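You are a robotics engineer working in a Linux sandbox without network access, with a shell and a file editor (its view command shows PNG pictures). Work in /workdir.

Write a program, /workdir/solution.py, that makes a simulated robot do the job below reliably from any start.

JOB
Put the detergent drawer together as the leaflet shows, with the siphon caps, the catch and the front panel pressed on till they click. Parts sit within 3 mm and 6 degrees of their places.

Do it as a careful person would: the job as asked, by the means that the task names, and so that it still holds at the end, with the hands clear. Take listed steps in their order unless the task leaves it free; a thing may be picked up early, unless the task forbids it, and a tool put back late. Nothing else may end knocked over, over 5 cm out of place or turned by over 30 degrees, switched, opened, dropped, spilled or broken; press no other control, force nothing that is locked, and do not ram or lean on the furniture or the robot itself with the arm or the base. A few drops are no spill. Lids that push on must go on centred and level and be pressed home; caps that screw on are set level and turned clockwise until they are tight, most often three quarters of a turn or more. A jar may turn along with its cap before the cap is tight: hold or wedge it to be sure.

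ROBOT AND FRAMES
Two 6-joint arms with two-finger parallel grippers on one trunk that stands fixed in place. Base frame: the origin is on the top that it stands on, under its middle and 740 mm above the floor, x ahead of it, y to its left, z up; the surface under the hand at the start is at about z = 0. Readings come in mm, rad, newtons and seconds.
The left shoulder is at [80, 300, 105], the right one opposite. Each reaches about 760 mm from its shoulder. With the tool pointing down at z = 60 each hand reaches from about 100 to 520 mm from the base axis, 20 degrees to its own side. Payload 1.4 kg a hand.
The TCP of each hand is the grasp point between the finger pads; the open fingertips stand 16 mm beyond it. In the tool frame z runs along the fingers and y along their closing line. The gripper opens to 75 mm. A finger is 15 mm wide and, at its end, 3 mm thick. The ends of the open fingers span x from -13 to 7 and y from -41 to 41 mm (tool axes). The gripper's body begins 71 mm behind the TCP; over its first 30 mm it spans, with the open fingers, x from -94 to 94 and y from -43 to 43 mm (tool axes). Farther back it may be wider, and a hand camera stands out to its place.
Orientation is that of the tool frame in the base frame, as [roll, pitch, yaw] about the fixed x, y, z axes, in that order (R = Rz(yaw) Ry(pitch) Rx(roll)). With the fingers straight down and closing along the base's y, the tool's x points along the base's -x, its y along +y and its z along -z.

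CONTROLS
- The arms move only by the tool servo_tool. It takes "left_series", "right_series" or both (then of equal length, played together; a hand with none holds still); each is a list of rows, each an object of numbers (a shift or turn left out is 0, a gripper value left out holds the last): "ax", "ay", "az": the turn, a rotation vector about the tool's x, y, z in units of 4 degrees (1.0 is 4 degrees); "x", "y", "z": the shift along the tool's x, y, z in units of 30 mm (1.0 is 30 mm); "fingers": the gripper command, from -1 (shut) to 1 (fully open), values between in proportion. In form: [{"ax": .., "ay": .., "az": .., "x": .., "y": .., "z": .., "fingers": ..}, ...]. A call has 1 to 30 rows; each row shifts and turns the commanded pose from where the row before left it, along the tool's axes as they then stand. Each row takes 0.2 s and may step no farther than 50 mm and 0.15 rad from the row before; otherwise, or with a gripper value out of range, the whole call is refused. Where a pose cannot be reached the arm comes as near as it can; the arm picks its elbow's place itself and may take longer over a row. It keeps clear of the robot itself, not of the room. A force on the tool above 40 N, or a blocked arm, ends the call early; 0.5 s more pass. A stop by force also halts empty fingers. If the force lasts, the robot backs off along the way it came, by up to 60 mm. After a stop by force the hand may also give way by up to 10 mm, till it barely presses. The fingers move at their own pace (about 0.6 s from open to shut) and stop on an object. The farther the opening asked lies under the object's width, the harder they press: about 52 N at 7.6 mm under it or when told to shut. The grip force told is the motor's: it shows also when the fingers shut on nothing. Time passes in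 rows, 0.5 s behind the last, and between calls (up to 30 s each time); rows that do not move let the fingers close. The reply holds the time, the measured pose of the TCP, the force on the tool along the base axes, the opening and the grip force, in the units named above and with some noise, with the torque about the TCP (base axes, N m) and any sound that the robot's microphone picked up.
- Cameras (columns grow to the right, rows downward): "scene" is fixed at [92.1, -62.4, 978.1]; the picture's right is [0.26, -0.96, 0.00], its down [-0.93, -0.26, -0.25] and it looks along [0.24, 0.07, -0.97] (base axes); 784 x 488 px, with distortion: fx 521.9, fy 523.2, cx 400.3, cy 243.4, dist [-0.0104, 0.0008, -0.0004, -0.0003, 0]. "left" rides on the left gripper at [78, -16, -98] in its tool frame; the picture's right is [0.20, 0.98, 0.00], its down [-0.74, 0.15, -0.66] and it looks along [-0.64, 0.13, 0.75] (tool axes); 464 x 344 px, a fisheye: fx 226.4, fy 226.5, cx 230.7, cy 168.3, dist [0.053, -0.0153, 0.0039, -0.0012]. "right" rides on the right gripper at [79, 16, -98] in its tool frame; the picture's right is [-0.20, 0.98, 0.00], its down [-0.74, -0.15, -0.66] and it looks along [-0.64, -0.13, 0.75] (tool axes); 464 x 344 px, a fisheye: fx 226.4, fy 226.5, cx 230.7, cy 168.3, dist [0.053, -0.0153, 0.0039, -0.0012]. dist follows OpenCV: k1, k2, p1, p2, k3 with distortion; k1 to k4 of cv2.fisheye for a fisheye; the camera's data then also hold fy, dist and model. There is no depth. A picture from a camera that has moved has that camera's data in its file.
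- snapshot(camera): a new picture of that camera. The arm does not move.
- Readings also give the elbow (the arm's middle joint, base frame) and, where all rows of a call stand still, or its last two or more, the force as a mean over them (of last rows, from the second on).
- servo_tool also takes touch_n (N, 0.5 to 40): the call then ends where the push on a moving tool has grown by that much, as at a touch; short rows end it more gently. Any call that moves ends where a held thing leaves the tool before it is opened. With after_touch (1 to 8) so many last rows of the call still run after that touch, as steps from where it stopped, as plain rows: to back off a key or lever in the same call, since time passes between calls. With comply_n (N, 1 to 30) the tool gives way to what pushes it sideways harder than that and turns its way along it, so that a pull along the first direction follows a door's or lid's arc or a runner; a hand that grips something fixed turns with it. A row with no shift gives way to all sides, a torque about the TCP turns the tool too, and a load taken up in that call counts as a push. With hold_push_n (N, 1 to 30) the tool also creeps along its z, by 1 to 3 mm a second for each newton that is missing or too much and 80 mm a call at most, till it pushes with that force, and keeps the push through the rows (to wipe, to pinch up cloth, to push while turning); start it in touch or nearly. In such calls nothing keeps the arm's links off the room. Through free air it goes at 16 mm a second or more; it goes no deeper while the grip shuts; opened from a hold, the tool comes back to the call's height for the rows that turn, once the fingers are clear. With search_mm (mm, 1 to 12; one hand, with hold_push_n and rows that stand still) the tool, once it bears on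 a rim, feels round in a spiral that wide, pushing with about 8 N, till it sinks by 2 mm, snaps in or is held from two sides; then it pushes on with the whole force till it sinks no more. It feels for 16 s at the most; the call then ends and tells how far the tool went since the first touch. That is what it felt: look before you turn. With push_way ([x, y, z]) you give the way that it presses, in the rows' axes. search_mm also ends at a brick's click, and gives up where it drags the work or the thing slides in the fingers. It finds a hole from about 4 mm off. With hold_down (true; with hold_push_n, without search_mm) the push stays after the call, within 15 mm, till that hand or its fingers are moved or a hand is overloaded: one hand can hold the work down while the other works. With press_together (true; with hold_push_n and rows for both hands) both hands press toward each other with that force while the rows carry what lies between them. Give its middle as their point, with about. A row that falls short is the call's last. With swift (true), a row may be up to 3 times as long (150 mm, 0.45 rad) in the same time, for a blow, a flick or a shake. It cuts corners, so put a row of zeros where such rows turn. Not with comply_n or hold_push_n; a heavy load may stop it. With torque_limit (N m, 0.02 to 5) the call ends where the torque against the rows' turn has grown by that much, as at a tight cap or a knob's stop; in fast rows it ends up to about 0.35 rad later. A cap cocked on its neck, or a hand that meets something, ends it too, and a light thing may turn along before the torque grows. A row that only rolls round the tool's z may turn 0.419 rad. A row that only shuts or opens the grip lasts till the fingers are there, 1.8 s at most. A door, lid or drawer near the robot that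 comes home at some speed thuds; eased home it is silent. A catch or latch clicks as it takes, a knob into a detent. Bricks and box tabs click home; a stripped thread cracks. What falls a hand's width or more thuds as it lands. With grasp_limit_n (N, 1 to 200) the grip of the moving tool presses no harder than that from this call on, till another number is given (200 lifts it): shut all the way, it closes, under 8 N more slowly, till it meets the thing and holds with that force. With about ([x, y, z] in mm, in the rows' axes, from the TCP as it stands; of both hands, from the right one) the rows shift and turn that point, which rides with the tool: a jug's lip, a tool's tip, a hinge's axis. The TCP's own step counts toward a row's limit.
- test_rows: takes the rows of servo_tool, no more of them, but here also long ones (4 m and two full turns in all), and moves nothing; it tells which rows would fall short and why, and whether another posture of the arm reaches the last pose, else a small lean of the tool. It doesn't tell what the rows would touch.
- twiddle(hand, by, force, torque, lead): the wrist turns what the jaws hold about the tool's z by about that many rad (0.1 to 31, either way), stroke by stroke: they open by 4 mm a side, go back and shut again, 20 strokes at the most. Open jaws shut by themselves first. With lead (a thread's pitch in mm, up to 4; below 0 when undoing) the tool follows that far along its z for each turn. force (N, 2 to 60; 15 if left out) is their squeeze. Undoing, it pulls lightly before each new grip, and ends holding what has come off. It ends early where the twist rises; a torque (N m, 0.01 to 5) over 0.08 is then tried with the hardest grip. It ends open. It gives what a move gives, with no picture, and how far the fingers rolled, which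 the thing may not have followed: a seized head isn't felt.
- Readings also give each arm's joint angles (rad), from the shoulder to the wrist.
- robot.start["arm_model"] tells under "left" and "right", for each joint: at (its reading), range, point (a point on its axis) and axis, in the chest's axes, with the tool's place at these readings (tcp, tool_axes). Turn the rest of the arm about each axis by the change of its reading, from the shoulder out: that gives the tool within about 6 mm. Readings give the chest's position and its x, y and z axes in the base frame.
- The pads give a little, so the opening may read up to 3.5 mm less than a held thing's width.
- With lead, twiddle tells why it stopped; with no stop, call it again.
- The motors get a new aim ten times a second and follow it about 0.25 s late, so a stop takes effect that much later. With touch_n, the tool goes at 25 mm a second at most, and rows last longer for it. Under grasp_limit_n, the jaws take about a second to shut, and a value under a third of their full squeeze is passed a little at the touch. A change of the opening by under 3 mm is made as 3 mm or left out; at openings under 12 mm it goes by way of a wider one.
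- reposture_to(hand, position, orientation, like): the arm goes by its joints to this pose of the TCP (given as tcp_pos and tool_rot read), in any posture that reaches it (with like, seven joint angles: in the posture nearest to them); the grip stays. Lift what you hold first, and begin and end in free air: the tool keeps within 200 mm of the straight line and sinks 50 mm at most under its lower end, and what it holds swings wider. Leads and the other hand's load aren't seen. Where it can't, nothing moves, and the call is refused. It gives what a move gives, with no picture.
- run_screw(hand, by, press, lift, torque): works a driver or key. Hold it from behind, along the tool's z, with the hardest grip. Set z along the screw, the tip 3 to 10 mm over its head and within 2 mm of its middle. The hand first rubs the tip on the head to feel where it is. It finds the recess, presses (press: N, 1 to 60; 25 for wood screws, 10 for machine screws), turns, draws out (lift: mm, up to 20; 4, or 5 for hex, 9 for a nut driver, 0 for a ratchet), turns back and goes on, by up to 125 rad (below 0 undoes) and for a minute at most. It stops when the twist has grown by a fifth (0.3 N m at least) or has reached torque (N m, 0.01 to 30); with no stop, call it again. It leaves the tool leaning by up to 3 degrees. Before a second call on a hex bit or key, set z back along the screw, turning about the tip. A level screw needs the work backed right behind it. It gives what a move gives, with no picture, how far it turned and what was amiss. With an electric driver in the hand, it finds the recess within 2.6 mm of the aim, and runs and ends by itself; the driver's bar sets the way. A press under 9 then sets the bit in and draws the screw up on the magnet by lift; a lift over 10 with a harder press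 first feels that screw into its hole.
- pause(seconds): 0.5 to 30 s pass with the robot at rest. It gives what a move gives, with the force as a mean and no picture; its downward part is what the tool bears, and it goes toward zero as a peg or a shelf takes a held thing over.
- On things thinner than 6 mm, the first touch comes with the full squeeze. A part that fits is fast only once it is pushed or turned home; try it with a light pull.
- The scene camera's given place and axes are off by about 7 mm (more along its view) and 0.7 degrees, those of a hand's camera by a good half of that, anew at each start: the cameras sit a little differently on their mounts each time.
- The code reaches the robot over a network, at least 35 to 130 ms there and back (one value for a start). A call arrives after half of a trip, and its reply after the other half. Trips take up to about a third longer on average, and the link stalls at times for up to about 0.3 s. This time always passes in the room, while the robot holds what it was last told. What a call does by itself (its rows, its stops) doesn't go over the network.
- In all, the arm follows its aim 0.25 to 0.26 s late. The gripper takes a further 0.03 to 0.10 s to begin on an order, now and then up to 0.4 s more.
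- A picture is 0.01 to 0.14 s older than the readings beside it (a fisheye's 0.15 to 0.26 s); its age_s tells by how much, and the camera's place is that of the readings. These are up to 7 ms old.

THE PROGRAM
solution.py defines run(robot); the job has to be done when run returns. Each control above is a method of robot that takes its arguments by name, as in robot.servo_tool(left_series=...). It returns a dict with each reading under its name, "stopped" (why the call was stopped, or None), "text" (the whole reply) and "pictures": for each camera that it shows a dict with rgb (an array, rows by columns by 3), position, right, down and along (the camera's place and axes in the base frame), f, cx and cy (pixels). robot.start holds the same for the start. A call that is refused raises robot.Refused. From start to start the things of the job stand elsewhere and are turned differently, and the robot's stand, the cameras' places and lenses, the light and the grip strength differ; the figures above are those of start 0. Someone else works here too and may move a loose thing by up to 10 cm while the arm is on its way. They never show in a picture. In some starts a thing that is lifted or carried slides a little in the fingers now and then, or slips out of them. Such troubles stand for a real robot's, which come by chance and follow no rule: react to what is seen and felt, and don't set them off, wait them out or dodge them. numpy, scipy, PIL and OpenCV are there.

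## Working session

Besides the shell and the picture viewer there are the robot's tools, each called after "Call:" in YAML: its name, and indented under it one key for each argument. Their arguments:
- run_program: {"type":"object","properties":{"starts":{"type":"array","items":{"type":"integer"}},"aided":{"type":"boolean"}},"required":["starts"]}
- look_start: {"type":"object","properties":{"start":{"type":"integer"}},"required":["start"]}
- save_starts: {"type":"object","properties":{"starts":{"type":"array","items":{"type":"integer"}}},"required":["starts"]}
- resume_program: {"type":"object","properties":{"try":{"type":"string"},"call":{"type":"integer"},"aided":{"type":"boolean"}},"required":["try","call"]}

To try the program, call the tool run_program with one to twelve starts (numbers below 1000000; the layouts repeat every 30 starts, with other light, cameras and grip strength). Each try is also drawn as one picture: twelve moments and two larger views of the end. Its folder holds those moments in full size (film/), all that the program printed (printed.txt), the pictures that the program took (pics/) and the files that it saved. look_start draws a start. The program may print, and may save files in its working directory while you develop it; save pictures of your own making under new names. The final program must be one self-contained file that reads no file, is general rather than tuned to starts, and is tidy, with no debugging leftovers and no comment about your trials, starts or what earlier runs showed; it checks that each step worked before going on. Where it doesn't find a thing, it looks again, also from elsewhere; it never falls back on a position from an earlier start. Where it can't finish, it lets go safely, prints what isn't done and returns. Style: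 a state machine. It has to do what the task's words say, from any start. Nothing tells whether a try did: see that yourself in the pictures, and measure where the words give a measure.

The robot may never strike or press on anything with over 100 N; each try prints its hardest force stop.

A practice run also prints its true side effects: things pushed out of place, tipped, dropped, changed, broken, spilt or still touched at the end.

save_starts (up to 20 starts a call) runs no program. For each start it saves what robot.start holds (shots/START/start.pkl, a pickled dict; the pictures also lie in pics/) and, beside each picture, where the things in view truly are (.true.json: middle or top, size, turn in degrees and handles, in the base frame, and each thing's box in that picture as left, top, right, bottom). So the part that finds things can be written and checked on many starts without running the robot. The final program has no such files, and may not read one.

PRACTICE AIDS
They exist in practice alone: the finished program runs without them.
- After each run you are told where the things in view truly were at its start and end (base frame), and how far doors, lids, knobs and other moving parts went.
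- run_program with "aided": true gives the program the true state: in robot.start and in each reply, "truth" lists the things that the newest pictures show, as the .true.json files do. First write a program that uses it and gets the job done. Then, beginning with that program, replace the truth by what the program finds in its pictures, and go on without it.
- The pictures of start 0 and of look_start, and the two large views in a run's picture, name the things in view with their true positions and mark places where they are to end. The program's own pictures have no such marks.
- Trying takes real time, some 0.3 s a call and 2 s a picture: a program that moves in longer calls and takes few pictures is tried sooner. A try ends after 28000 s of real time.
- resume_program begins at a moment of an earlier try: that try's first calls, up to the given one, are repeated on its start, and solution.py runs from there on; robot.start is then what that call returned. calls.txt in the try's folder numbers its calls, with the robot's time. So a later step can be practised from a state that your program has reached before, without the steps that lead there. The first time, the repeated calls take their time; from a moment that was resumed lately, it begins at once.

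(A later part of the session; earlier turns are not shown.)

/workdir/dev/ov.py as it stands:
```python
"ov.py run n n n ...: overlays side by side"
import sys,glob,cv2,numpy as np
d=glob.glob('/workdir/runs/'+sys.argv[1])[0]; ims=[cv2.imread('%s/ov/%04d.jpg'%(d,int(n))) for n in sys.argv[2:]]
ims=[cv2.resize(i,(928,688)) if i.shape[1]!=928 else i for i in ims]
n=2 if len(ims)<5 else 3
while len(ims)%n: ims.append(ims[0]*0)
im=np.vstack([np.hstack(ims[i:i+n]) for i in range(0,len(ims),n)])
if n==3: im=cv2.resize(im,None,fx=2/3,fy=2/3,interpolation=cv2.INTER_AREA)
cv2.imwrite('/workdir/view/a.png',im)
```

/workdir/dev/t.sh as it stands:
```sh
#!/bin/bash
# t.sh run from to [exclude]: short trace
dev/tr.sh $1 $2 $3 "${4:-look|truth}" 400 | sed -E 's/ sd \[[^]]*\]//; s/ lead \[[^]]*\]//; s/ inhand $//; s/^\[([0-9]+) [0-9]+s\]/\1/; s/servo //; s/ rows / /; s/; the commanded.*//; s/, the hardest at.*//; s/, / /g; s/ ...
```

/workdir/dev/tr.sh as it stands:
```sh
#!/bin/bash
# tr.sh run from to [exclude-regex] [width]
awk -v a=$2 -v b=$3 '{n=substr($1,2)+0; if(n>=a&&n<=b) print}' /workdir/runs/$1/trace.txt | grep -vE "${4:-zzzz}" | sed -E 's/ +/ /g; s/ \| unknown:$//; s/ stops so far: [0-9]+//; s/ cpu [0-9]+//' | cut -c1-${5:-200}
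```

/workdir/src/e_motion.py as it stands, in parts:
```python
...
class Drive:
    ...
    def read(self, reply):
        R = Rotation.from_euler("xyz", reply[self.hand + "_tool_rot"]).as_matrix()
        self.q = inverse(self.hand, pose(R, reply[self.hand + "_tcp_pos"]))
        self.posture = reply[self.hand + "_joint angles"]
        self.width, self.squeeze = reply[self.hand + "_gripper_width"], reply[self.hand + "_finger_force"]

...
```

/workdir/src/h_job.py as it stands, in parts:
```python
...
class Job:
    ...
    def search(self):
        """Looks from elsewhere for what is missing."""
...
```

```bash
cd /workdir; cat > dev/surp.py <<'E'
"surp.py glob: surprises and misses of held parts, with errors (minus drawer's) before and after"
import sys,glob,re,numpy as np
for d in sorted(sum([glob.glob('/workdir/runs/'+a) for a in sys.argv[1:]],[])):
    part=state=None; L=open(d+'/trace.txt').read().splitlines(); prev=None; dr=np.zeros(3); hand=None
    for i,l in enumerate(L):
        m=re.match(r'\[(\d+) \d+s\] (\w+) (.*?) ?cpu',l)
        if m:
            state,part=m.group(2),m.group(3).split(' ')[0]
            if state=='grip': prev=None
        m=re.match(r'\[\d+ \d+s\] plan .* (left|right) w ',l)
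        if m: hand=m.group(1)
        m=re.match(r'\[(\d+) \d+s\]\s+look (\w+) (.*)',l)
        if m and i+1<len(L) and 'vs truth' in L[i+1]:
            t=re.search(r'drawer\((\S+) (\S+) (\S+) ',L[i+1])
            if t: dr=np.array([float(x) for x in t.groups()])
            if state in('carry','watch','enter','hook') and part:
                s=re.search(part+r'(?: c[au]p)?:(\S+)',m.group(3)); e=re.search(part+r'\((\S+) (\S+) (\S+) t(\S+) ',L[i+1])
                if not s or not e: continue
                err=np.array([float(x) for x in e.groups()[:3]])-dr
                x=re.search(r'/x(\d+)',s.group(1))
                if 'MISS' in s.group(1) or int(x.group(1))>25: print(d[-3:],m.group(1),state,part,'own' if m.group(2)==hand else 'HELP',s.group(1),prev,'->',err,e.group(4))
                prev=err
E
python3 dev/surp.py '018_*'
```

```text
132 67 carry panel own 0.56/60%/x53 [-1.  1. -1.] -> [0. 0. 2.] 1/1
132 70 watch panel HELP MISS(0.34) [0. 0. 2.] -> [ 1. -1.  2.] 1/1
132 74 hook panel HELP MISS(0.31) [ 0. -2.  2.] -> [ 0. -2.  2.] 8/8
132 77 hook panel HELP MISS(0.33) [ 0. -2.  1.] -> [ 0. -2.  1.] 8/8
132 342 carry first own MISS(0.28) [2. 0. 1.] -> [ 1.  0. -1.] 1/1
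132 347 enter first own MISS(0.45) [ 2.  0. -1.] -> [ 0. -1. -2.] 1/1
132 350 enter first own MISS(0.43) [ 1. -1. -2.] -> [ 2. -1. -1.] 1/0
132 392 carry second own MISS(0.38) None -> [ 3. -3.  2.] 86/86
132 432 carry second own MISS(0.31) None -> [ 2. -3.  1.] 5/5
133 81 carry panel own 0.71/64%/x29 None -> [ 0. -1.  2.] 0/1
133 86 watch panel HELP MISS(0.29) [ 3. -1.  1.] -> [ 5. -1.  4.] 1/2
133 90 hook panel HELP MISS(0.32) [ 1. -1.  0.] -> [ 1. -1.  1.] 7/7
133 93 hook panel HELP MISS(0.33) [ 1. -2.  0.] -> [ 1. -2. -1.] 8/8
133 96 hook panel HELP MISS(0.33) [ 1. -2.  1.] -> [ 1. -2.  1.] 8/8
133 196 carry gate own 0.77/68%/x62 [ 0.  0. -2.] -> [0. 0. 1.] 3/2
133 376 carry second own MISS(0.41) None -> [0. 1. 4.] 86/86
134 27 carry panel own MISS(0.34) None -> [-2. -1.  0.] 9/10
134 32 watch panel HELP MISS(0.45) [ 0. -1. -1.] -> [ 1. -1.  0.] 1/2
134 124 enter catch own 0.57/52%/x44 [1. 0. 0.] -> [ 2. -2. -6.] 3/1
134 128 enter catch HELP MISS(0.32) [ 3. -1. -7.] -> [ 3. -1. -7.] 0/2
134 134 enter catch HELP MISS(0.33) [ 3. -1. -7.] -> [ 3. -1. -7.] 0/3
134 206 watch gate HELP MISS(0.33) [1. 0. 0.] -> [1. 0. 1.] 1/1
134 209 enter gate HELP MISS(0.40) [0. 0. 0.] -> [ 0. -1.  0.] 1/1
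134 212 enter gate HELP MISS(0.44) [0. 0. 0.] -> [0. 0. 0.] 0/0
134 335 enter first HELP MISS(0.50) [ 0. -1. -1.] -> [ 1. -1. -1.] 1/1
134 358 carry second own MISS(0.30) None -> [3. 2. 1.] 86/87
134 360 carry second own MISS(0.43) [3. 2. 1.] -> [ 3. -2.  0.] 1/1
134 383 carry second own MISS(0.50) [1. 1. 0.] -> [ 1. -1.  0.] 0/1
134 389 enter second HELP MISS(0.45) [ 1. -2. -1.] -> [ 0. -2.  0.] 1/0
134 392 enter second HELP MISS(0.48) [ 0. -1. -1.] -> [ 0. -1. -1.] 0/0
134 395 enter second HELP MISS(0.49) [ 0. -1. -1.] -> [ 0. -1.  0.] 0/0
134 398 enter second HELP MISS(0.47) [ 0. -1.  0.] -> [ 0. -1.  0.] 0/0
135 49 carry panel own MISS(0.45) [-1.  1.  0.] -> [1. 1. 0.] 2/2
135 52 watch panel HELP MISS(0.21) [1. 1. 0.] -> [ 1. -1.  0.] 0/0
135 55 hook panel own MISS(0.32) [ 1. -1.  0.] -> [0. 0. 0.] 8/8
135 290 enter softener HELP 0.67/73%/x45 [-2.  0.  0.] -> [-1.  0.  0.] 1/1
135 293 enter softener HELP 0.70/75%/x26 [-2. -1.  1.] -> [-1. -1.  0.] 0/0
135 354 carry first own MISS(0.29) None -> [2. 0. 0.] 4/4
135 356 carry first own MISS(0.30) [2. 0. 0.] -> [1. 0. 1.] 0/0
135 361 enter first own MISS(0.45) [ 1.  0. -1.] -> [-1. -1. -1.] 1/1
135 364 enter first own MISS(0.46) [ 0.  0. -1.] -> [ 0. -1. -1.] 1/1
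135 397 watch second HELP MISS(0.42) [ 0.  0. -1.] -> [-1.  1. -1.] 1/2
135 400 enter second HELP MISS(0.45) [ 0.  0. -1.] -> [ 0.  0. -1.] 1/2
135 403 enter second HELP MISS(0.42) [0. 0. 0.] -> [0. 0. 2.] 1/1
136 81 carry panel own 0.61/56%/x1097 [ 1.  0. -1.] -> [ -8.  -9. -15.] 7/2
136 82 carry panel own 0.67/49%/x53 [ -8.  -9. -15.] -> [-10.  -9. -13.] 9/2
136 87 watch panel HELP MISS(0.26) [ -8.  -9. -14.] -> [ -7.  -9. -15.] 1/9
136 91 hook panel HELP MISS(0.02) [ -7.  -6. -15.] -> [ -7.  -6. -15.] 8/12
136 94 hook panel HELP MISS(0.02) [ -8.  -6. -15.] -> [ -8.  -6. -15.] 8/12
136 97 hook panel HELP MISS(0.02) [ -9.  -6. -15.] -> [ -8.  -6. -15.] 8/13
136 100 hook panel HELP MISS(0.02) [ -8.  -6. -15.] -> [ -8.  -6. -15.] 8/13
136 115 watch panel HELP MISS(0.01) [ -7.  -8. -13.] -> [ -8.  -8. -13.] 0/10
136 119 hook panel HELP MISS(0.02) [ -8.  -7. -15.] -> [ -7.  -7. -15.] 8/14
136 122 hook panel HELP MISS(0.02) [ -8.  -7. -15.] -> [ -8.  -7. -15.] 8/13
136 125 hook panel HELP MISS(0.02) [ -8.  -6. -14.] -> [ -8.  -6. -14.] 8/13
136 140 watch panel HELP MISS(0.03) [ -7.  -9. -14.] -> [ -8.  -8. -13.] 0/10
136 144 hook panel HELP MISS(0.02) [ -8. -10. -12.] -> [ -8. -10. -12.] 7/13
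136 147 hook panel HELP MISS(0.03) [ -8. -10. -12.] -> [ -8. -10. -12.] 8/13
136 154 hook panel own MISS(0.49) [ -8. -10. -12.] -> [ -8. -11. -11.] 3/10
136 166 hook panel HELP MISS(0.00) [ -8.  -7. -14.] -> [ -8.  -7. -14.] 8/13
136 169 hook panel HELP MISS(0.01) [ -8.  -7. -14.] -> [ -7.  -7. -13.] 8/13
136 184 watch panel HELP MISS(0.00) [ -7. -10. -13.] -> [ -7.  -8. -13.] 0/10
136 188 hook panel HELP MISS(0.01) [ -9. -12. -12.] -> [ -9. -12. -12.] 8/12
136 206 watch panel HELP MISS(0.01) [ -7.  -9. -14.] -> [ -7. -10. -13.] 0/10
136 210 hook panel HELP MISS(0.03) [ -7.  -8. -14.] -> [ -7.  -8. -13.] 8/13
136 213 hook panel HELP MISS(0.02) [ -7.  -7. -14.] -> [ -7.  -7. -14.] 8/13
136 251 watch panel HELP MISS(0.37) [1. 1. 1.] -> [0. 0. 0.] 0/1
136 254 hook panel own MISS(0.45) [0. 0. 0.] -> [1. 1. 0.] 8/9
136 255 hook panel HELP MISS(0.31) [1. 1. 0.] -> [1. 1. 0.] 8/9
136 257 hook panel own MISS(0.46) [1. 1. 0.] -> [1. 0. 1.] 8/9
136 258 hook panel HELP MISS(0.33) [1. 0. 1.] -> [1. 0. 1.] 8/9
136 541 carry first own MISS(0.49) None -> [ 0. -1.  1.] 2/1
136 546 watch first HELP MISS(0.36) [ 0.  0. -1.] -> [-1. -3. -1.] 1/1
136 549 enter first HELP MISS(0.32) [ 0. -1.  0.] -> [ 0. -1.  0.] 1/1
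136 552 enter first HELP MISS(0.37) [ 0. -1.  0.] -> [ 0. -1.  0.] 0/2
136 555 enter first HELP MISS(0.35) [ 0. -1.  0.] -> [ 0. -1.  0.] 0/2
136 559 enter first HELP MISS(0.38) [ 2.  0. -1.] -> [ 2.  0. -1.] 2/4
136 611 carry second own MISS(0.33) None -> [1. 1. 1.] 2/2
137 28 carry panel own MISS(0.22) None -> [1. 1. 1.] 13/13
137 30 carry panel own MISS(0.35) [1. 1. 1.] -> [ 0. -1.  1.] 0/1
137 33 watch panel HELP MISS(0.30) [ 0. -1.  1.] -> [-1. -2.  1.] 1/0
137 36 hook panel own MISS(0.29) [-1. -2.  1.] -> [ 0. -2.  0.] 8/8
137 37 hook panel HELP MISS(0.37) [ 0. -2.  0.] -> [ 0. -2.  0.] 8/8
137 39 hook panel own MISS(0.31) [ 0. -2.  0.] -> [-1. -1.  1.] 8/8
137 40 hook panel HELP MISS(0.38) [-1. -1.  1.] -> [-1. -1.  1.] 8/8
137 47 hook panel own MISS(0.44) [-1. -1.  1.] -> [-1.  1.  0.] 1/0
137 49 carry panel own MISS(0.29) [-1.  1.  0.] -> [0. 0. 1.] 0/2
137 52 carry panel own MISS(0.36) [0. 0. 1.] -> [0. 0. 0.] 2/3
137 55 watch panel HELP MISS(0.37) [0. 0. 0.] -> [-1.  1.  1.] 0/2
137 58 hook panel own MISS(0.33) [-1.  1.  1.] -> [-1.  0.  0.] 8/9
137 59 hook panel HELP MISS(0.32) [-1.  0.  0.] -> [-1.  0.  0.] 8/9
137 61 hook panel own MISS(0.36) [-1.  0.  0.] -> [-1.  1.  0.] 8/9
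137 62 hook panel HELP MISS(0.32) [-1.  1.  0.] -> [-1.  1.  0.] 8/9
137 70 hook panel own MISS(0.32) [-1.  1.  0.] -> [0. 0. 1.] 1/2
137 261 carry first own MISS(0.50) [ 1.  0. -1.] -> [ 0. -1. -1.] 0/0
137 270 enter first HELP MISS(0.49) [ 1. -1.  0.] -> [ 0. -1.  0.] 0/1
137 273 enter first HELP MISS(0.49) [0. 0. 0.] -> [0. 0. 0.] 1/1
137 328 carry second own MISS(0.34) None -> [1. 4. 4.] 11/10
138 88 carry panel own MISS(0.48) [-2. -2.  1.] -> [1. 1. 0.] 2/3
138 91 watch panel HELP MISS(0.31) [1. 1. 0.] -> [ 0.  2. -1.] 2/1
138 95 hook panel HELP MISS(0.28) [ 1.  3. -1.] -> [ 1.  3. -1.] 8/7
138 98 hook panel HELP MISS(0.26) [ 2.  2. -0.] -> [ 1.  2. -0.] 8/8
138 306 carry first own MISS(0.41) [ 2. -2.  0.] -> [ 0. -1. -1.] 1/1
138 309 watch first HELP MISS(0.50) [ 0. -1. -1.] -> [ 0. -1.  0.] 1/1
138 311 enter first own MISS(0.50) [ 0. -1.  0.] -> [ 0. -1. -2.] 1/1
138 312 enter first HELP MISS(0.50) [ 0. -1. -2.] -> [ 0. -1. -2.] 1/1
138 338 carry second own MISS(0.45) None -> [ 2. -2.  0.] 15/17
139 30 carry panel own MISS(0.47) None -> [-5. -2.  1.] 0/0
139 35 watch panel HELP MISS(0.34) [ 0. -2.  1.] -> [-1. -2.  1.] 0/0
139 38 hook panel own MISS(0.45) [-1. -2.  1.] -> [-1. -3.  1.] 8/8
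139 39 hook panel HELP MISS(0.25) [-1. -3.  1.] -> [-1. -2.  1.] 8/8
139 41 hook panel own MISS(0.41) [-1. -2.  1.] -> [-1. -2.  0.] 8/8
139 42 hook panel HELP MISS(0.26) [-1. -2.  0.] -> [-1. -2.  0.] 8/8
139 159 watch basket HELP MISS(0.48) [-1. -1.  0.] -> [0. 0. 1.] 0/0
139 162 enter basket HELP MISS(0.42) [ 0. -1.  0.] -> [ 0. -1.  0.] 0/0
139 222 enter softener HELP 0.74/77%/x33 [-3.  0. -1.] -> [-1. -2.  0.] 1/1
139 249 carry first own MISS(0.39) None -> [6. 2. 1.] 85/85
139 271 carry first own MISS(0.34) None -> [ 5.  0. -1.] 9/10
139 273 carry first own MISS(0.36) [ 5.  0. -1.] -> [ 3.  0. -1.] 1/0
139 281 enter first own MISS(0.50) [ 1.  0. -1.] -> [ 1.  0. -1.] 0/1
139 315 carry second own MISS(0.35) [ 6. -9.  1.] -> [ 1. -3. -1.] 1/0
139 320 enter second own MISS(0.47) [ 1. -3.  0.] -> [ 1. -1.  1.] 0/1
139 323 enter second own MISS(0.46) [ 2. -1.  1.] -> [ 0. -1.  0.] 0/1
140 207 enter gate HELP MISS(0.17) [-2. -2. -8.] -> [ -3.  -3. -11.] 0/2
140 354 carry second own MISS(0.46) None -> [-6.  0.  1.] 0/0
140 356 carry second own MISS(0.42) [-6.  0.  1.] -> [-1.  1. -1.] 0/0
140 365 enter second HELP MISS(0.47) [-1.  0.  0.] -> [-1.  0.  0.] 1/1
140 367 enter second own MISS(0.49) [-1.  0.  0.] -> [-2.  1. -1.] 0/0
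141 27 carry panel own MISS(0.46) [-3. -1. -0.] -> [ 0. -1.  1.] 2/1
141 55 watch panel HELP MISS(0.09) [ 2. -4.  1.] -> [ 2. -3.  0.] 0/2
141 59 hook panel HELP MISS(0.11) [ 0. -4.  1.] -> [ 2. -3.  1.] 8/9
141 62 hook panel HELP MISS(0.13) [ 1. -4.  1.] -> [ 1. -4.  1.] 8/8
141 149 enter catch HELP MISS(0.40) [1. 1. 1.] -> [1. 1. 3.] 0/1
141 313 carry first own MISS(0.40) [2. 0. 1.] -> [4. 0. 0.] 1/1
141 337 carry first own MISS(0.48) [ 3.  0. -1.] -> [2. 0. 0.] 1/1
141 340 watch first HELP MISS(0.47) [2. 0. 0.] -> [ 3. -2.  0.] 0/1
141 343 enter first HELP MISS(0.35) [ 1.  0. -1.] -> [2. 0. 0.] 0/1
141 346 enter first HELP MISS(0.36) [ 2. -1.  0.] -> [ 2. -1.  0.] 1/0
142 22 carry panel own 0.64/61%/x133 None -> [-12.   5.  -2.] 7/5
142 40 carry panel own 0.84/82%/x46 [-2. -2.  1.] -> [-11.   0.   1.] 95/95
142 91 carry panel own MISS(0.48) [-8.  0.  0.] -> [ 0. -3. -1.] 1/2
142 94 watch panel HELP MISS(0.27) [ 0. -3. -1.] -> [-1. -4.  0.] 1/2
142 97 hook panel own MISS(0.40) [-1. -4.  0.] -> [-1. -3. -1.] 8/10
142 98 hook panel HELP MISS(0.33) [-1. -3. -1.] -> [-1. -3. -1.] 8/10
142 106 hook panel own 0.50/55%/x194 [-1. -3. -1.] -> [-5. -3.  4.] 5/3
142 376 carry first own MISS(0.44) None -> [4. 3. 0.] 1/1
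142 378 carry first own MISS(0.42) [4. 3. 0.] -> [ 0.  1. -1.] 0/1
142 381 watch first HELP MISS(0.47) [ 0.  1. -1.] -> [-2.  2. -1.] 0/1
142 384 enter first HELP MISS(0.33) [1. 1. 0.] -> [1. 1. 0.] 1/1
142 387 enter first HELP MISS(0.34) [1. 1. 2.] -> [1. 1. 2.] 0/0
142 390 enter first HELP MISS(0.36) [1. 0. 1.] -> [1. 0. 2.] 0/0
142 415 carry second own MISS(0.27) None -> [7. 0. 1.] 86/86
142 439 carry second own MISS(0.30) None -> [4. 1. 1.] 4/4
142 441 carry second own MISS(0.38) [4. 1. 1.] -> [ 0. -1.  0.] 1/1
142 446 enter second own MISS(0.48) [-1. -1.  0.] -> [-1. -1. -1.] 1/1
142 449 enter second own MISS(0.45) [ 0. -1.  0.] -> [-1. -1.  0.] 0/2
142 452 enter second own MISS(0.47) [ 0. -1.  0.] -> [-1. -1.  0.] 0/2
143 49 carry panel own 0.52/55%/x165 [  4. -24.  -0.] -> [ 13. -22.  -1.] 7/1
143 52 watch panel HELP MISS(0.28) [ 13. -22.  -1.] -> [ 13. -22.   2.] 0/8
143 55 hook panel own 0.55/52%/x66 [ 13. -22.   2.] -> [ 11. -21.  -2.] 7/1
143 56 hook panel HELP MISS(0.32) [ 11. -21.  -2.] -> [ 11. -21.  -2.] 7/1
143 58 hook panel own MISS(0.48) [ 11. -21.  -2.] -> [ 11. -21.  -2.] 8/1
143 59 hook panel HELP MISS(0.32) [ 11. -21.  -2.] -> [ 11. -21.  -2.] 8/1
143 66 carry panel own MISS(0.44) [ 11. -21.  -2.] -> [  9. -21.   3.] 3/9
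143 69 carry panel own MISS(0.27) [  9. -21.   3.] -> [ 11. -20.   1.] 0/7
143 72 watch panel HELP MISS(0.40) [ 11. -20.   1.] -> [ 11. -20.   1.] 0/7
143 75 hook panel own MISS(0.45) [ 11. -20.   1.] -> [ 10. -20.   4.] 7/14
143 76 hook panel HELP MISS(0.38) [ 10. -20.   4.] -> [ 10. -20.   4.] 7/14
143 78 hook panel own MISS(0.44) [ 10. -20.   4.] -> [ 10. -21.   5.] 8/15
143 79 hook panel HELP MISS(0.42) [ 10. -21.   5.] -> [ 11. -20.   5.] 8/15
143 88 carry panel own MISS(0.42) [ 13. -21.   3.] -> [ 14. -21.   3.] 3/10
143 91 carry panel own MISS(0.27) [ 14. -21.   3.] -> [ 13. -21.   3.] 1/8
143 97 hook panel own MISS(0.46) [ 13. -21.   3.] -> [ 12. -21.   5.] 7/15
143 98 hook panel HELP MISS(0.16) [ 12. -21.   5.] -> [ 12. -21.   5.] 7/15
143 100 hook panel own MISS(0.46) [ 12. -21.   5.] -> [ 13. -21.   5.] 8/16
143 101 hook panel HELP MISS(0.37) [ 13. -21.   5.] -> [ 13. -21.   5.] 8/16
143 108 hook panel own MISS(0.46) [ 13. -21.   5.] -> [ 12. -21.   4.] 3/11
143 110 carry panel own MISS(0.43) [ 12. -21.   4.] -> [ 12. -21.   3.] 3/11
143 113 carry panel own MISS(0.41) [ 12. -21.   3.] -> [ 12. -20.   3.] 1/9
143 116 watch panel HELP MISS(0.31) [ 12. -20.   3.] -> [ 12. -20.   2.] 0/9
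143 119 hook panel own MISS(0.45) [ 12. -20.   2.] -> [ 12. -20.  -0.] 8/2
143 120 hook panel HELP MISS(0.45) [ 12. -20.  -0.] -> [ 12. -20.  -0.] 8/2
143 122 hook panel own MISS(0.42) [ 12. -20.  -0.] -> [ 12. -20.  -1.] 8/2
143 123 hook panel HELP MISS(0.45) [ 12. -20.  -1.] -> [ 12. -20.  -1.] 8/2
143 132 carry panel own MISS(0.43) [ 10. -20.   3.] -> [ 10. -18.   3.] 3/11
143 135 carry panel own MISS(0.26) [ 10. -18.   3.] -> [ 11. -18.   2.] 0/7
143 141 hook panel own MISS(0.48) [ 12. -21.   3.] -> [ 12. -20.   2.] 8/10
143 149 hook panel own 0.55/56%/x168 [ 12. -21.   2.] -> [ 14. -26.  -2.] 5/5
143 151 carry panel own MISS(0.33) [ 14. -26.  -2.] -> [ 15. -25.  -2.] 4/4
143 154 carry panel own MISS(0.41) [ 15. -25.  -2.] -> [ 14. -23.   0.] 0/8
143 160 hook panel own MISS(0.50) [ 16. -27.   2.] -> [ 15. -27.   2.] 8/10
143 163 hook panel own MISS(0.33) [ 15. -27.   2.] -> [ 14. -26.   4.] 8/10
143 164 hook panel HELP MISS(0.41) [ 14. -26.   4.] -> [ 14. -26.   4.] 8/10
143 171 hook panel own 0.57/56%/x101 [ 14. -26.   4.] -> [ 16. -26.  -3.] 3/5
143 173 carry panel own MISS(0.40) [ 16. -26.  -3.] -> [ 16. -26.  -3.] 3/5
143 176 carry panel own MISS(0.32) [ 16. -26.  -3.] -> [ 14. -26.  -1.] 0/7
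143 182 hook panel own MISS(0.32) [ 14. -26.  -1.] -> [ 14. -27.   2.] 8/15
143 185 hook panel own MISS(0.26) [ 14. -27.   2.] -> [ 14. -27.   2.] 8/15
143 193 hook panel own 0.52/62%/x110 [ 14. -27.   2.] -> [ 15. -33.   2.] 6/8
143 195 carry panel own MISS(0.38) [ 15. -33.   2.] -> [ 15. -31.   2.] 6/8
143 198 carry panel own MISS(0.49) [ 15. -31.   2.] -> [-22. -29.   3.] 1/11
143 219 carry panel own MISS(0.49) None -> [ 1. -1.  1.] 1/1
143 221 carry panel own MISS(0.46) [ 1. -1.  1.] -> [-1.  0.  1.] 2/1
143 224 watch panel HELP MISS(0.35) [-1.  0.  1.] -> [-1.  1.  1.] 1/1
143 227 hook panel own 0.55/53%/x41 [-1.  1.  1.] -> [-3. -5.  5.] 5/8
143 228 hook panel HELP MISS(0.24) [-3. -5.  5.] -> [-2. -6.  5.] 5/7
143 231 hook panel HELP MISS(0.18) [-2. -7.  5.] -> [-1. -7.  6.] 7/10
143 234 hook panel HELP MISS(0.19) [-2. -7.  5.] -> [-2. -7.  5.] 7/11
143 237 hook panel HELP MISS(0.15) [-1. -7.  5.] -> [-1. -7.  5.] 7/11
143 246 watch panel HELP MISS(0.18) [-2. -6.  6.] -> [ 0. -7.  6.] 1/4
143 250 hook panel HELP MISS(0.17) [-3. -5.  6.] -> [-3. -5.  6.] 9/6
143 253 hook panel HELP MISS(0.14) [-3. -6.  6.] -> [-3. -6.  6.] 8/6
143 262 watch panel HELP MISS(0.20) [-2. -8.  6.] -> [-2. -7.  6.] 1/4
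143 266 hook panel HELP MISS(0.17) [-3. -6.  6.] -> [-3. -6.  6.] 9/6
143 269 hook panel HELP MISS(0.14) [-3. -6.  7.] -> [-3. -6.  7.] 8/6
143 278 watch panel HELP MISS(0.16) [-1. -7.  6.] -> [-2. -8.  6.] 1/4
143 282 hook panel HELP MISS(0.19) [-3. -7.  6.] -> [-3. -7.  7.] 8/6
143 285 hook panel HELP MISS(0.16) [-3. -7.  7.] -> [-2. -7.  7.] 8/6
143 294 watch panel HELP MISS(0.19) [-2. -7.  6.] -> [-3. -6.  6.] 1/4
143 298 hook panel HELP MISS(0.20) [-2. -7.  5.] -> [-2. -7.  5.] 7/11
143 301 hook panel HELP MISS(0.20) [-1. -7.  5.] -> [-1. -7.  5.] 7/11
143 304 hook panel HELP MISS(0.18) [-1. -7.  5.] -> [-1. -7.  5.] 8/11
143 307 hook panel HELP MISS(0.20) [-1. -7.  5.] -> [-1. -7.  5.] 7/11
143 313 carry panel own MISS(0.48) [-1. -7.  5.] -> [-4. -1.  5.] 10/3
143 316 carry panel own 0.51/61%/x100 [-4. -1.  5.] -> [-5.  3.  3.] 13/10
143 319 watch panel HELP MISS(0.23) [-5.  3.  3.] -> [-3.  1.  3.] 1/3
143 322 hook panel own MISS(0.36) [-3.  1.  3.] -> [-4.  1.  4.] 7/10
143 323 hook panel HELP MISS(0.26) [-4.  1.  4.] -> [-4.  1.  4.] 7/10
143 325 hook panel own MISS(0.41) [-4.  1.  4.] -> [-4.  1.  4.] 8/11
143 326 hook panel HELP MISS(0.24) [-4.  1.  4.] -> [-4.  1.  4.] 8/11
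143 387 enter catch HELP MISS(0.48) [ 2. -2. -1.] -> [2. 0. 0.] 1/2
143 619 carry first own MISS(0.44) None -> [ 1. -1.  2.] 3/4
143 652 carry second own MISS(0.37) None -> [ 0. -2.  1.] 0/0
143 654 carry second own MISS(0.38) [ 0. -2.  1.] -> [ 1. -2.  3.] 0/1
143 659 enter second own MISS(0.44) [1. 0. 0.] -> [-1.  2.  1.] 1/1
143 662 enter second own MISS(0.46) [0. 0. 0.] -> [1. 0. 2.] 0/1
143 665 enter second own MISS(0.44) [0. 0. 2.] -> [ 0.  0. -1.] 0/1
143 668 enter second own MISS(0.45) [-1.  0.  0.] -> [1. 0. 1.] 1/1
```

```bash
cd /workdir; dev/t.sh 018_start143 12 50 zzz 200 | grep -v " off \|glide"; python3 dev/ov.py 018_start143 27 30 33 36 37 39 42 47 49
```

```text
12 look scene drawer:0.93/100%/x1 bleach:0.78/100%/x1 softener:0.91/99%/x0 stand:0.92/75%/x0 gate:0.67/77%/x1 first:0.74/94%/x1 second:0.73/100%/x5 leaflet:0.98/100%/x13 catch:0.96/100%/x0
12 vs truth drawer(-3 2 -0 t0/0 y-61/-62) softener(-1 1 -0 t0/0 y-74/106) bleach(-4 2 -0 t0/0 y29/-151) catch(-2 2 -0 t0/0 y-62/-63) gate(-1 1 -0 t3/3 y-90/-90) first(-3 1 -0 t86/86 y-48/35) second(-3
12 search
12 next_step
12 plan panel
12 plan panel left w 20 pad [0. -10. 65.] -15 -15 [308. 258. 36.] final
12 reach panel
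13 l 21 [312.9 253.5 108.7] F [0.5 1.0 3.3] w 74.5 0.1 
14 look left drawer:0.73/70%/x2 panel:0.55/73%/x4 bleach:0.88/100%/x2 leaflet:0.89/37%/x22
14 vs truth drawer(-3 2 -0 t0/0 y-61/-62) panel(-5 2 -0 t0/0 y-84/-85) bleach(-4 2 -0 t0/0 y29/-151)
14 straddle panel
15 l 4 [309.4 254.2 107.3] F [4.9 -1.5 1.7] w 39.5 0.1 
16 l 8 [309.9 254.7 96.7] F [0.6 2.5 3.2] w 39.5 0.2 
17 look left drawer:0.69/37%/x2 panel:0.66/77%/x1
17 vs truth drawer(-3 2 -0 t0/0 y-61/-62) panel(-5 2 -0 t0/0 y-84/-85)
18 l 8 [308.0 255.3 96.0] F [-0.4 1.1 2.4] w 39.5 0.0 
19 look left drawer:0.69/37%/x1 panel:0.67/75%/x2
19 vs truth drawer(-3 2 -0 t0/0 y-61/-62) panel(-5 2 -0 t0/0 y-84/-85)
20 l 6 [308.3 254.9 72.3] F [0.9 1.6 2.8] w 39.5 0.0 
20 sink to 0.3 got 0.3
21 look left drawer:0.67/32%/x1 panel:MISS(0.26)
21 vs truth drawer(-3 2 -0 t0/0 y-61/-62) panel(-5 2 -0 t0/0 y-84/-85)
21 grip panel
22 l 2 [308.1 254.7 71.8] F [-0.4 1.8 3.4] w 18.5 54.1 
23 l 13 [308.1 254.6 124.3] F [-1.1 0.1 -0.1] w 11.5 0.0 stopped in row 7 (left hand): the held thing left the tool
23 recover panel
23 start_over panel
23 lose panel
24 l 5 [309.1 255.2 131.1] F [-3.9 0.0 -3.3] w 11.5 0.1 
24 search panel
25 l 21 [270.5 443.8 389.7] F [1.0 -1.9 -3.4] w 0.0 41.6 
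26 look scene drawer:0.93/100%/x2 bleach:0.74/100%/x1 softener:0.90/99%/x0 stand:0.92/75%/x0 gate:0.68/77%/x1 first:0.74/94%/x1 second:0.69/100%/x3 leaflet:0.98/100%/x10 catch:0.96/100%/x0 | unknown: 
26 vs truth drawer(-3 2 -0 t0/0 y-61/-62) softener(-2 1 -0 t0/0 y-74/106) bleach(-4 2 -0 t0/0 y29/-151) catch(-2 2 -0 t0/0 y-62/-63) gate(-1 1 -0 t3/3 y-90/-90) first(-3 1 -0 t86/86 y-48/35) second(-3
27 l 17 [304.3 280.8 195.2] F [-0.1 2.2 2.6] w 0.0 41.8 
28 look left bleach:0.91/100%/x1 basket:0.88/100%/x3 leaflet:0.98/21%/x1 panel:0.56/83%/x6
28 vs truth panel(-5 2 -0 t0/0 y-86/-86) bleach(-4 2 -0 t0/0 y29/-151) basket(-5 2 0 t0/0 y-24/156)
28 plan panel
28 plan panel left w 20 pad [0. -10. 65.] -30 -30 [310. 260. 36.] final
28 reach panel
29 l 25 [312.9 260.8 108.5] F [-0.1 1.2 2.6] w 74.5 0.1 
30 look left drawer:0.64/69%/x0 panel:0.75/68%/x5 bleach:0.87/100%/x1 leaflet:0.86/52%/x18
30 vs truth drawer(-3 2 -0 t0/0 y-61/-62) panel(-4 1 -0 t0/0 y-86/-86) bleach(-4 2 -0 t0/0 y29/-151)
30 straddle panel
31 l 4 [313.5 259.3 105.5] F [-0.1 1.2 1.7] w 39.5 0.0 
32 l 8 [313.3 259.4 97.7] F [0.2 0.7 2.8] w 39.5 0.0 
33 look left drawer:0.64/46%/x4 panel:0.68/78%/x264
33 vs truth drawer(-3 2 -0 t0/0 y-61/-62) panel(-5 -6 -0 t0/0 y-84/-86)
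34 l 8 [311.0 252.0 99.6] F [0.7 1.8 2.5] w 39.5 0.1 
35 look left drawer:0.67/45%/x1 panel:0.64/65%/x708
35 vs truth drawer(-3 2 -0 t0/0 y-61/-62) panel(-6 -11 -0 t1/0 y-83/-86)
35 back_off panel
36 l 6 [310.6 251.9 116.6] F [-0.7 0.4 -3.6] w 39.5 0.0 
37 look left drawer:0.68/53%/x11 panel:0.68/66%/x882
37 vs truth drawer(-4 2 0 t0/0 y-61/-62) panel(-6 -20 -0 t2/0 y-83/-86)
37 plan panel
37 plan panel left w 20 pad [0. -10. 65.] -13 -15 [309. 238. 36.] final
37 reach panel
38 l 8 [309.8 233.8 117.9] F [-4.2 2.9 -4.0] w 74.5 0.1 
39 look left drawer:0.75/68%/x10 panel:0.63/80%/x1084 bleach:0.86/100%/x15 leaflet:0.68/45%/x60
39 vs truth drawer(-4 2 0 t0/0 y-61/-62) panel(-2 -23 -1 t2/0 y-83/-86) bleach(-5 3 -1 t0/0 y29/-151)
39 straddle panel
40 l 4 [311.9 228.2 108.7] F [0.5 0.8 2.5] w 39.5 0.1 
41 l 8 [312.7 228.1 101.3] F [-0.3 0.0 2.1] w 39.5 0.0 
42 look left drawer:0.75/39%/x3 panel:MISS(0.39)
42 vs truth drawer(-4 2 0 t0/0 y-61/-62) panel(-2 -23 -1 t2/0 y-83/-86)
43 l 8 [310.9 226.5 74.0] F [0.5 1.7 2.0] w 39.5 0.0 
43 sink to 0.3 got 0.3
44 look left drawer:0.71/33%/x3 panel:MISS(0.45)
44 vs truth drawer(-4 2 0 t0/0 y-61/-62) panel(-2 -23 -1 t2/0 y-83/-86)
44 grip panel
45 l 2 [311.2 226.0 73.7] F [0.7 1.1 4.3] w 18.9 53.4 
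46 l 13 [309.3 224.1 168.7] F [-3.6 2.2 -4.6] w 18.9 54.2 
46 carry panel
47 look left drawer:0.83/35%/x1 panel:0.50/55%/x11
47 vs truth drawer(-4 1 0 t0/0 y-61/-62) panel(-0 -23 -0 t1/0 y-82/-83)
48 l 14 [221.0 -59.8 169.0] F [-2.7 6.8 -5.6] w 18.9 54.2 
49 look left drawer:0.94/80%/x5 panel:0.52/55%/x165 first:0.75/93%/x6 leaflet:0.93/47%/x9
49 vs truth drawer(-4 1 0 t0/0 y-61/-62) panel(9 -21 -1 t7/1 y-60/-62) first(-3 0 -0 t86/86 y-48/35)
49 watch panel
50 l 4 [223.9 -50.7 141.1] F [2.4 -5.9 2.0] w 18.9 53.8 [ WARN:0@0.009] global loadsave.cpp:275 findDecoder imread_('/workdir/runs/018_start143/ov/0027.jpg'): can't open/read file: check file path/integrity
[ WARN:0@0.018] global loadsave.cpp:275 findDecoder imread_('/workdir/runs/018_start143/ov/0036.jpg'): can't open/read file: check file path/integrity
Traceback (most recent call last):
  File "/workdir/dev/ov.py", line 4, in <module>
    ims=[cv2.resize(i,(928,688)) if i.shape[1]!=928 else i for i in ims]
                                    ^^^^^^^
AttributeError: 'NoneType' object has no attribute 'shape'
```

View /workdir/view/a.png

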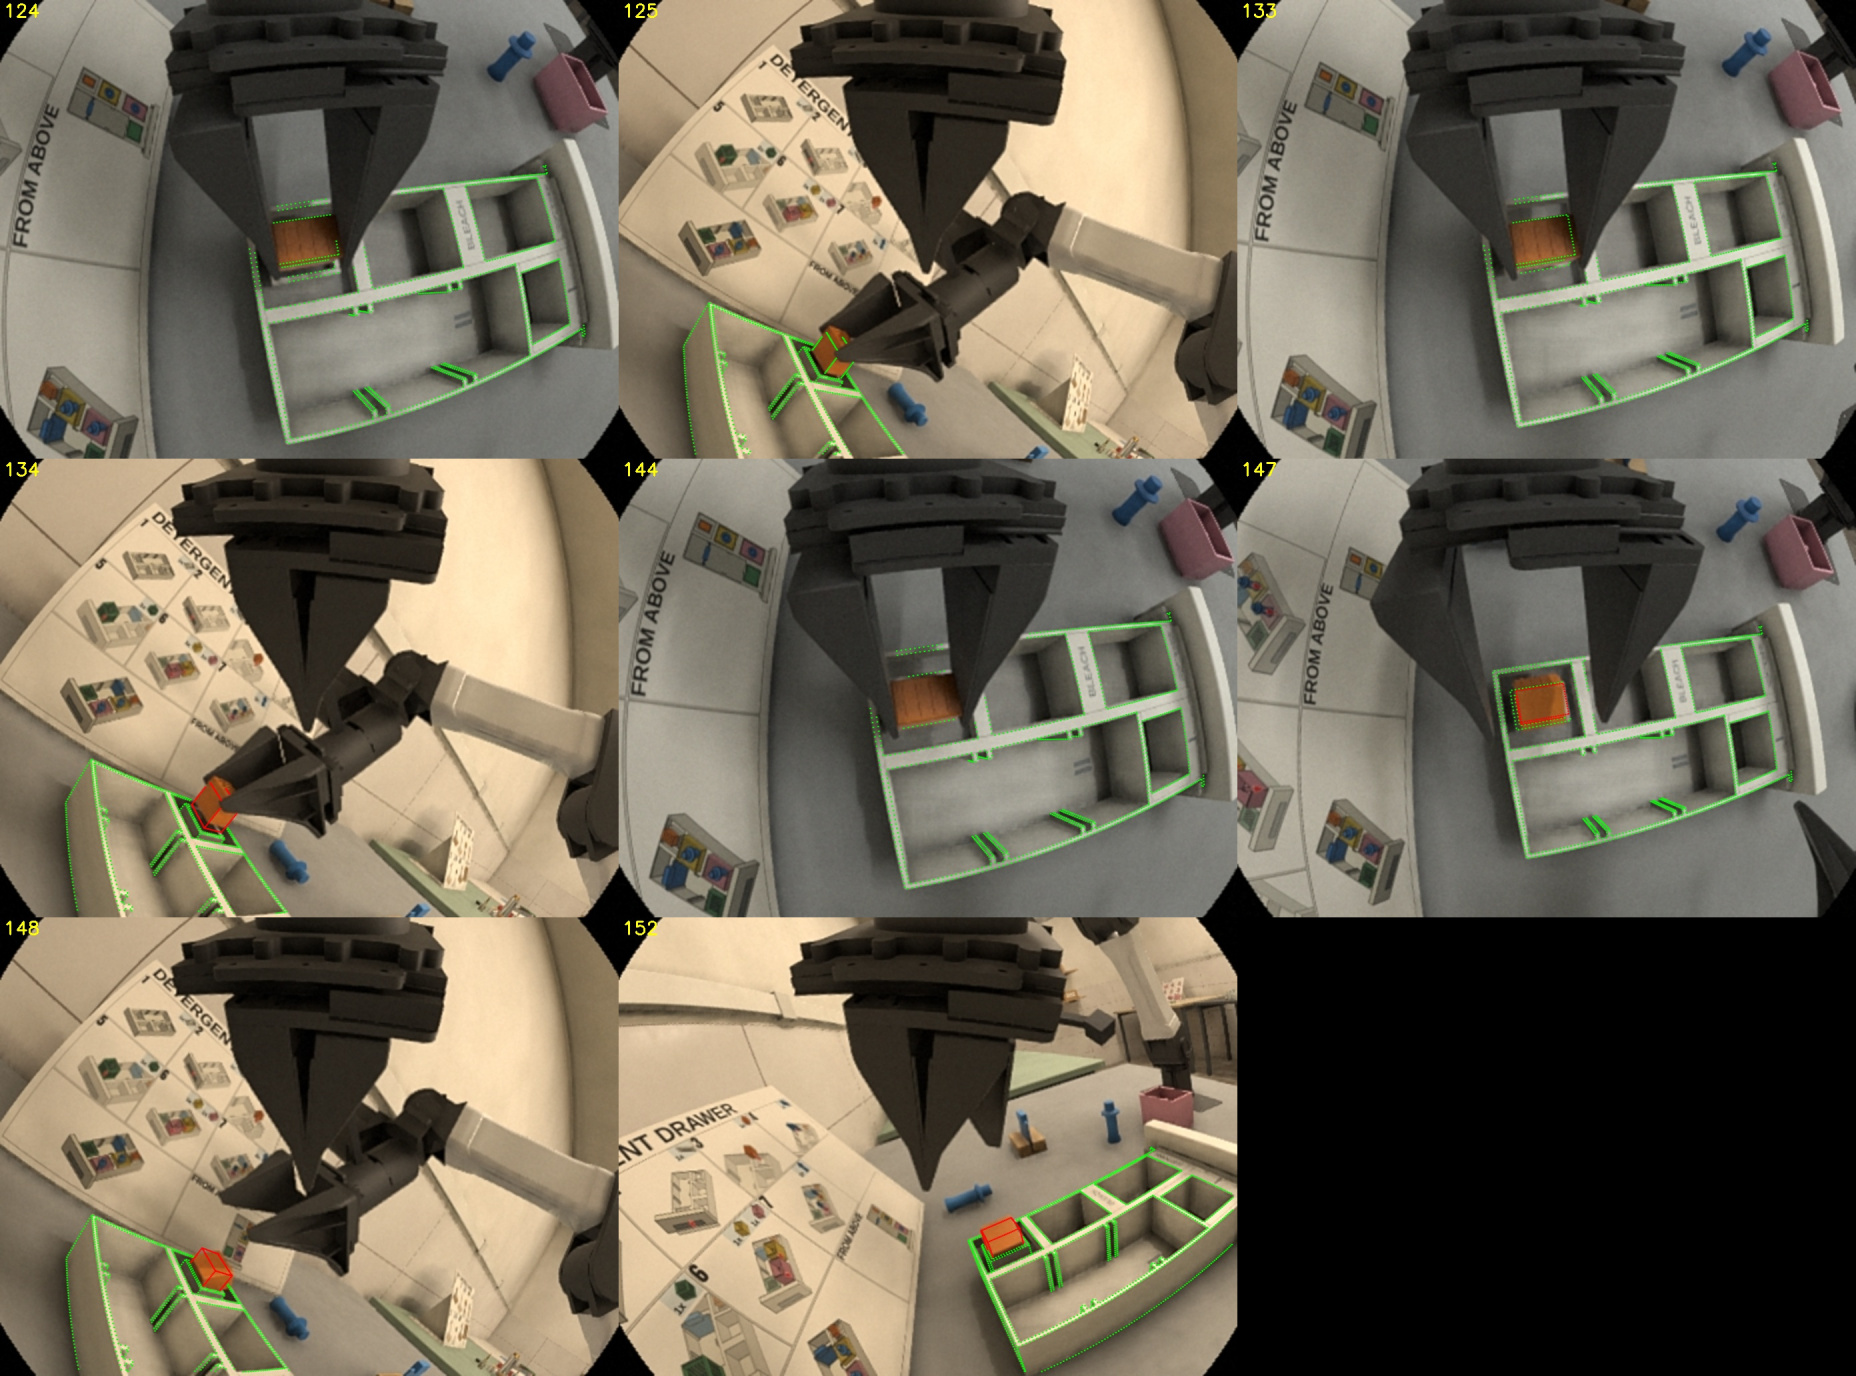

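```bash
cd /workdir; python3 dev/ov.py 018_start143 21 30 33 37 39 47 52 224 227
```

```text
(no output)
```

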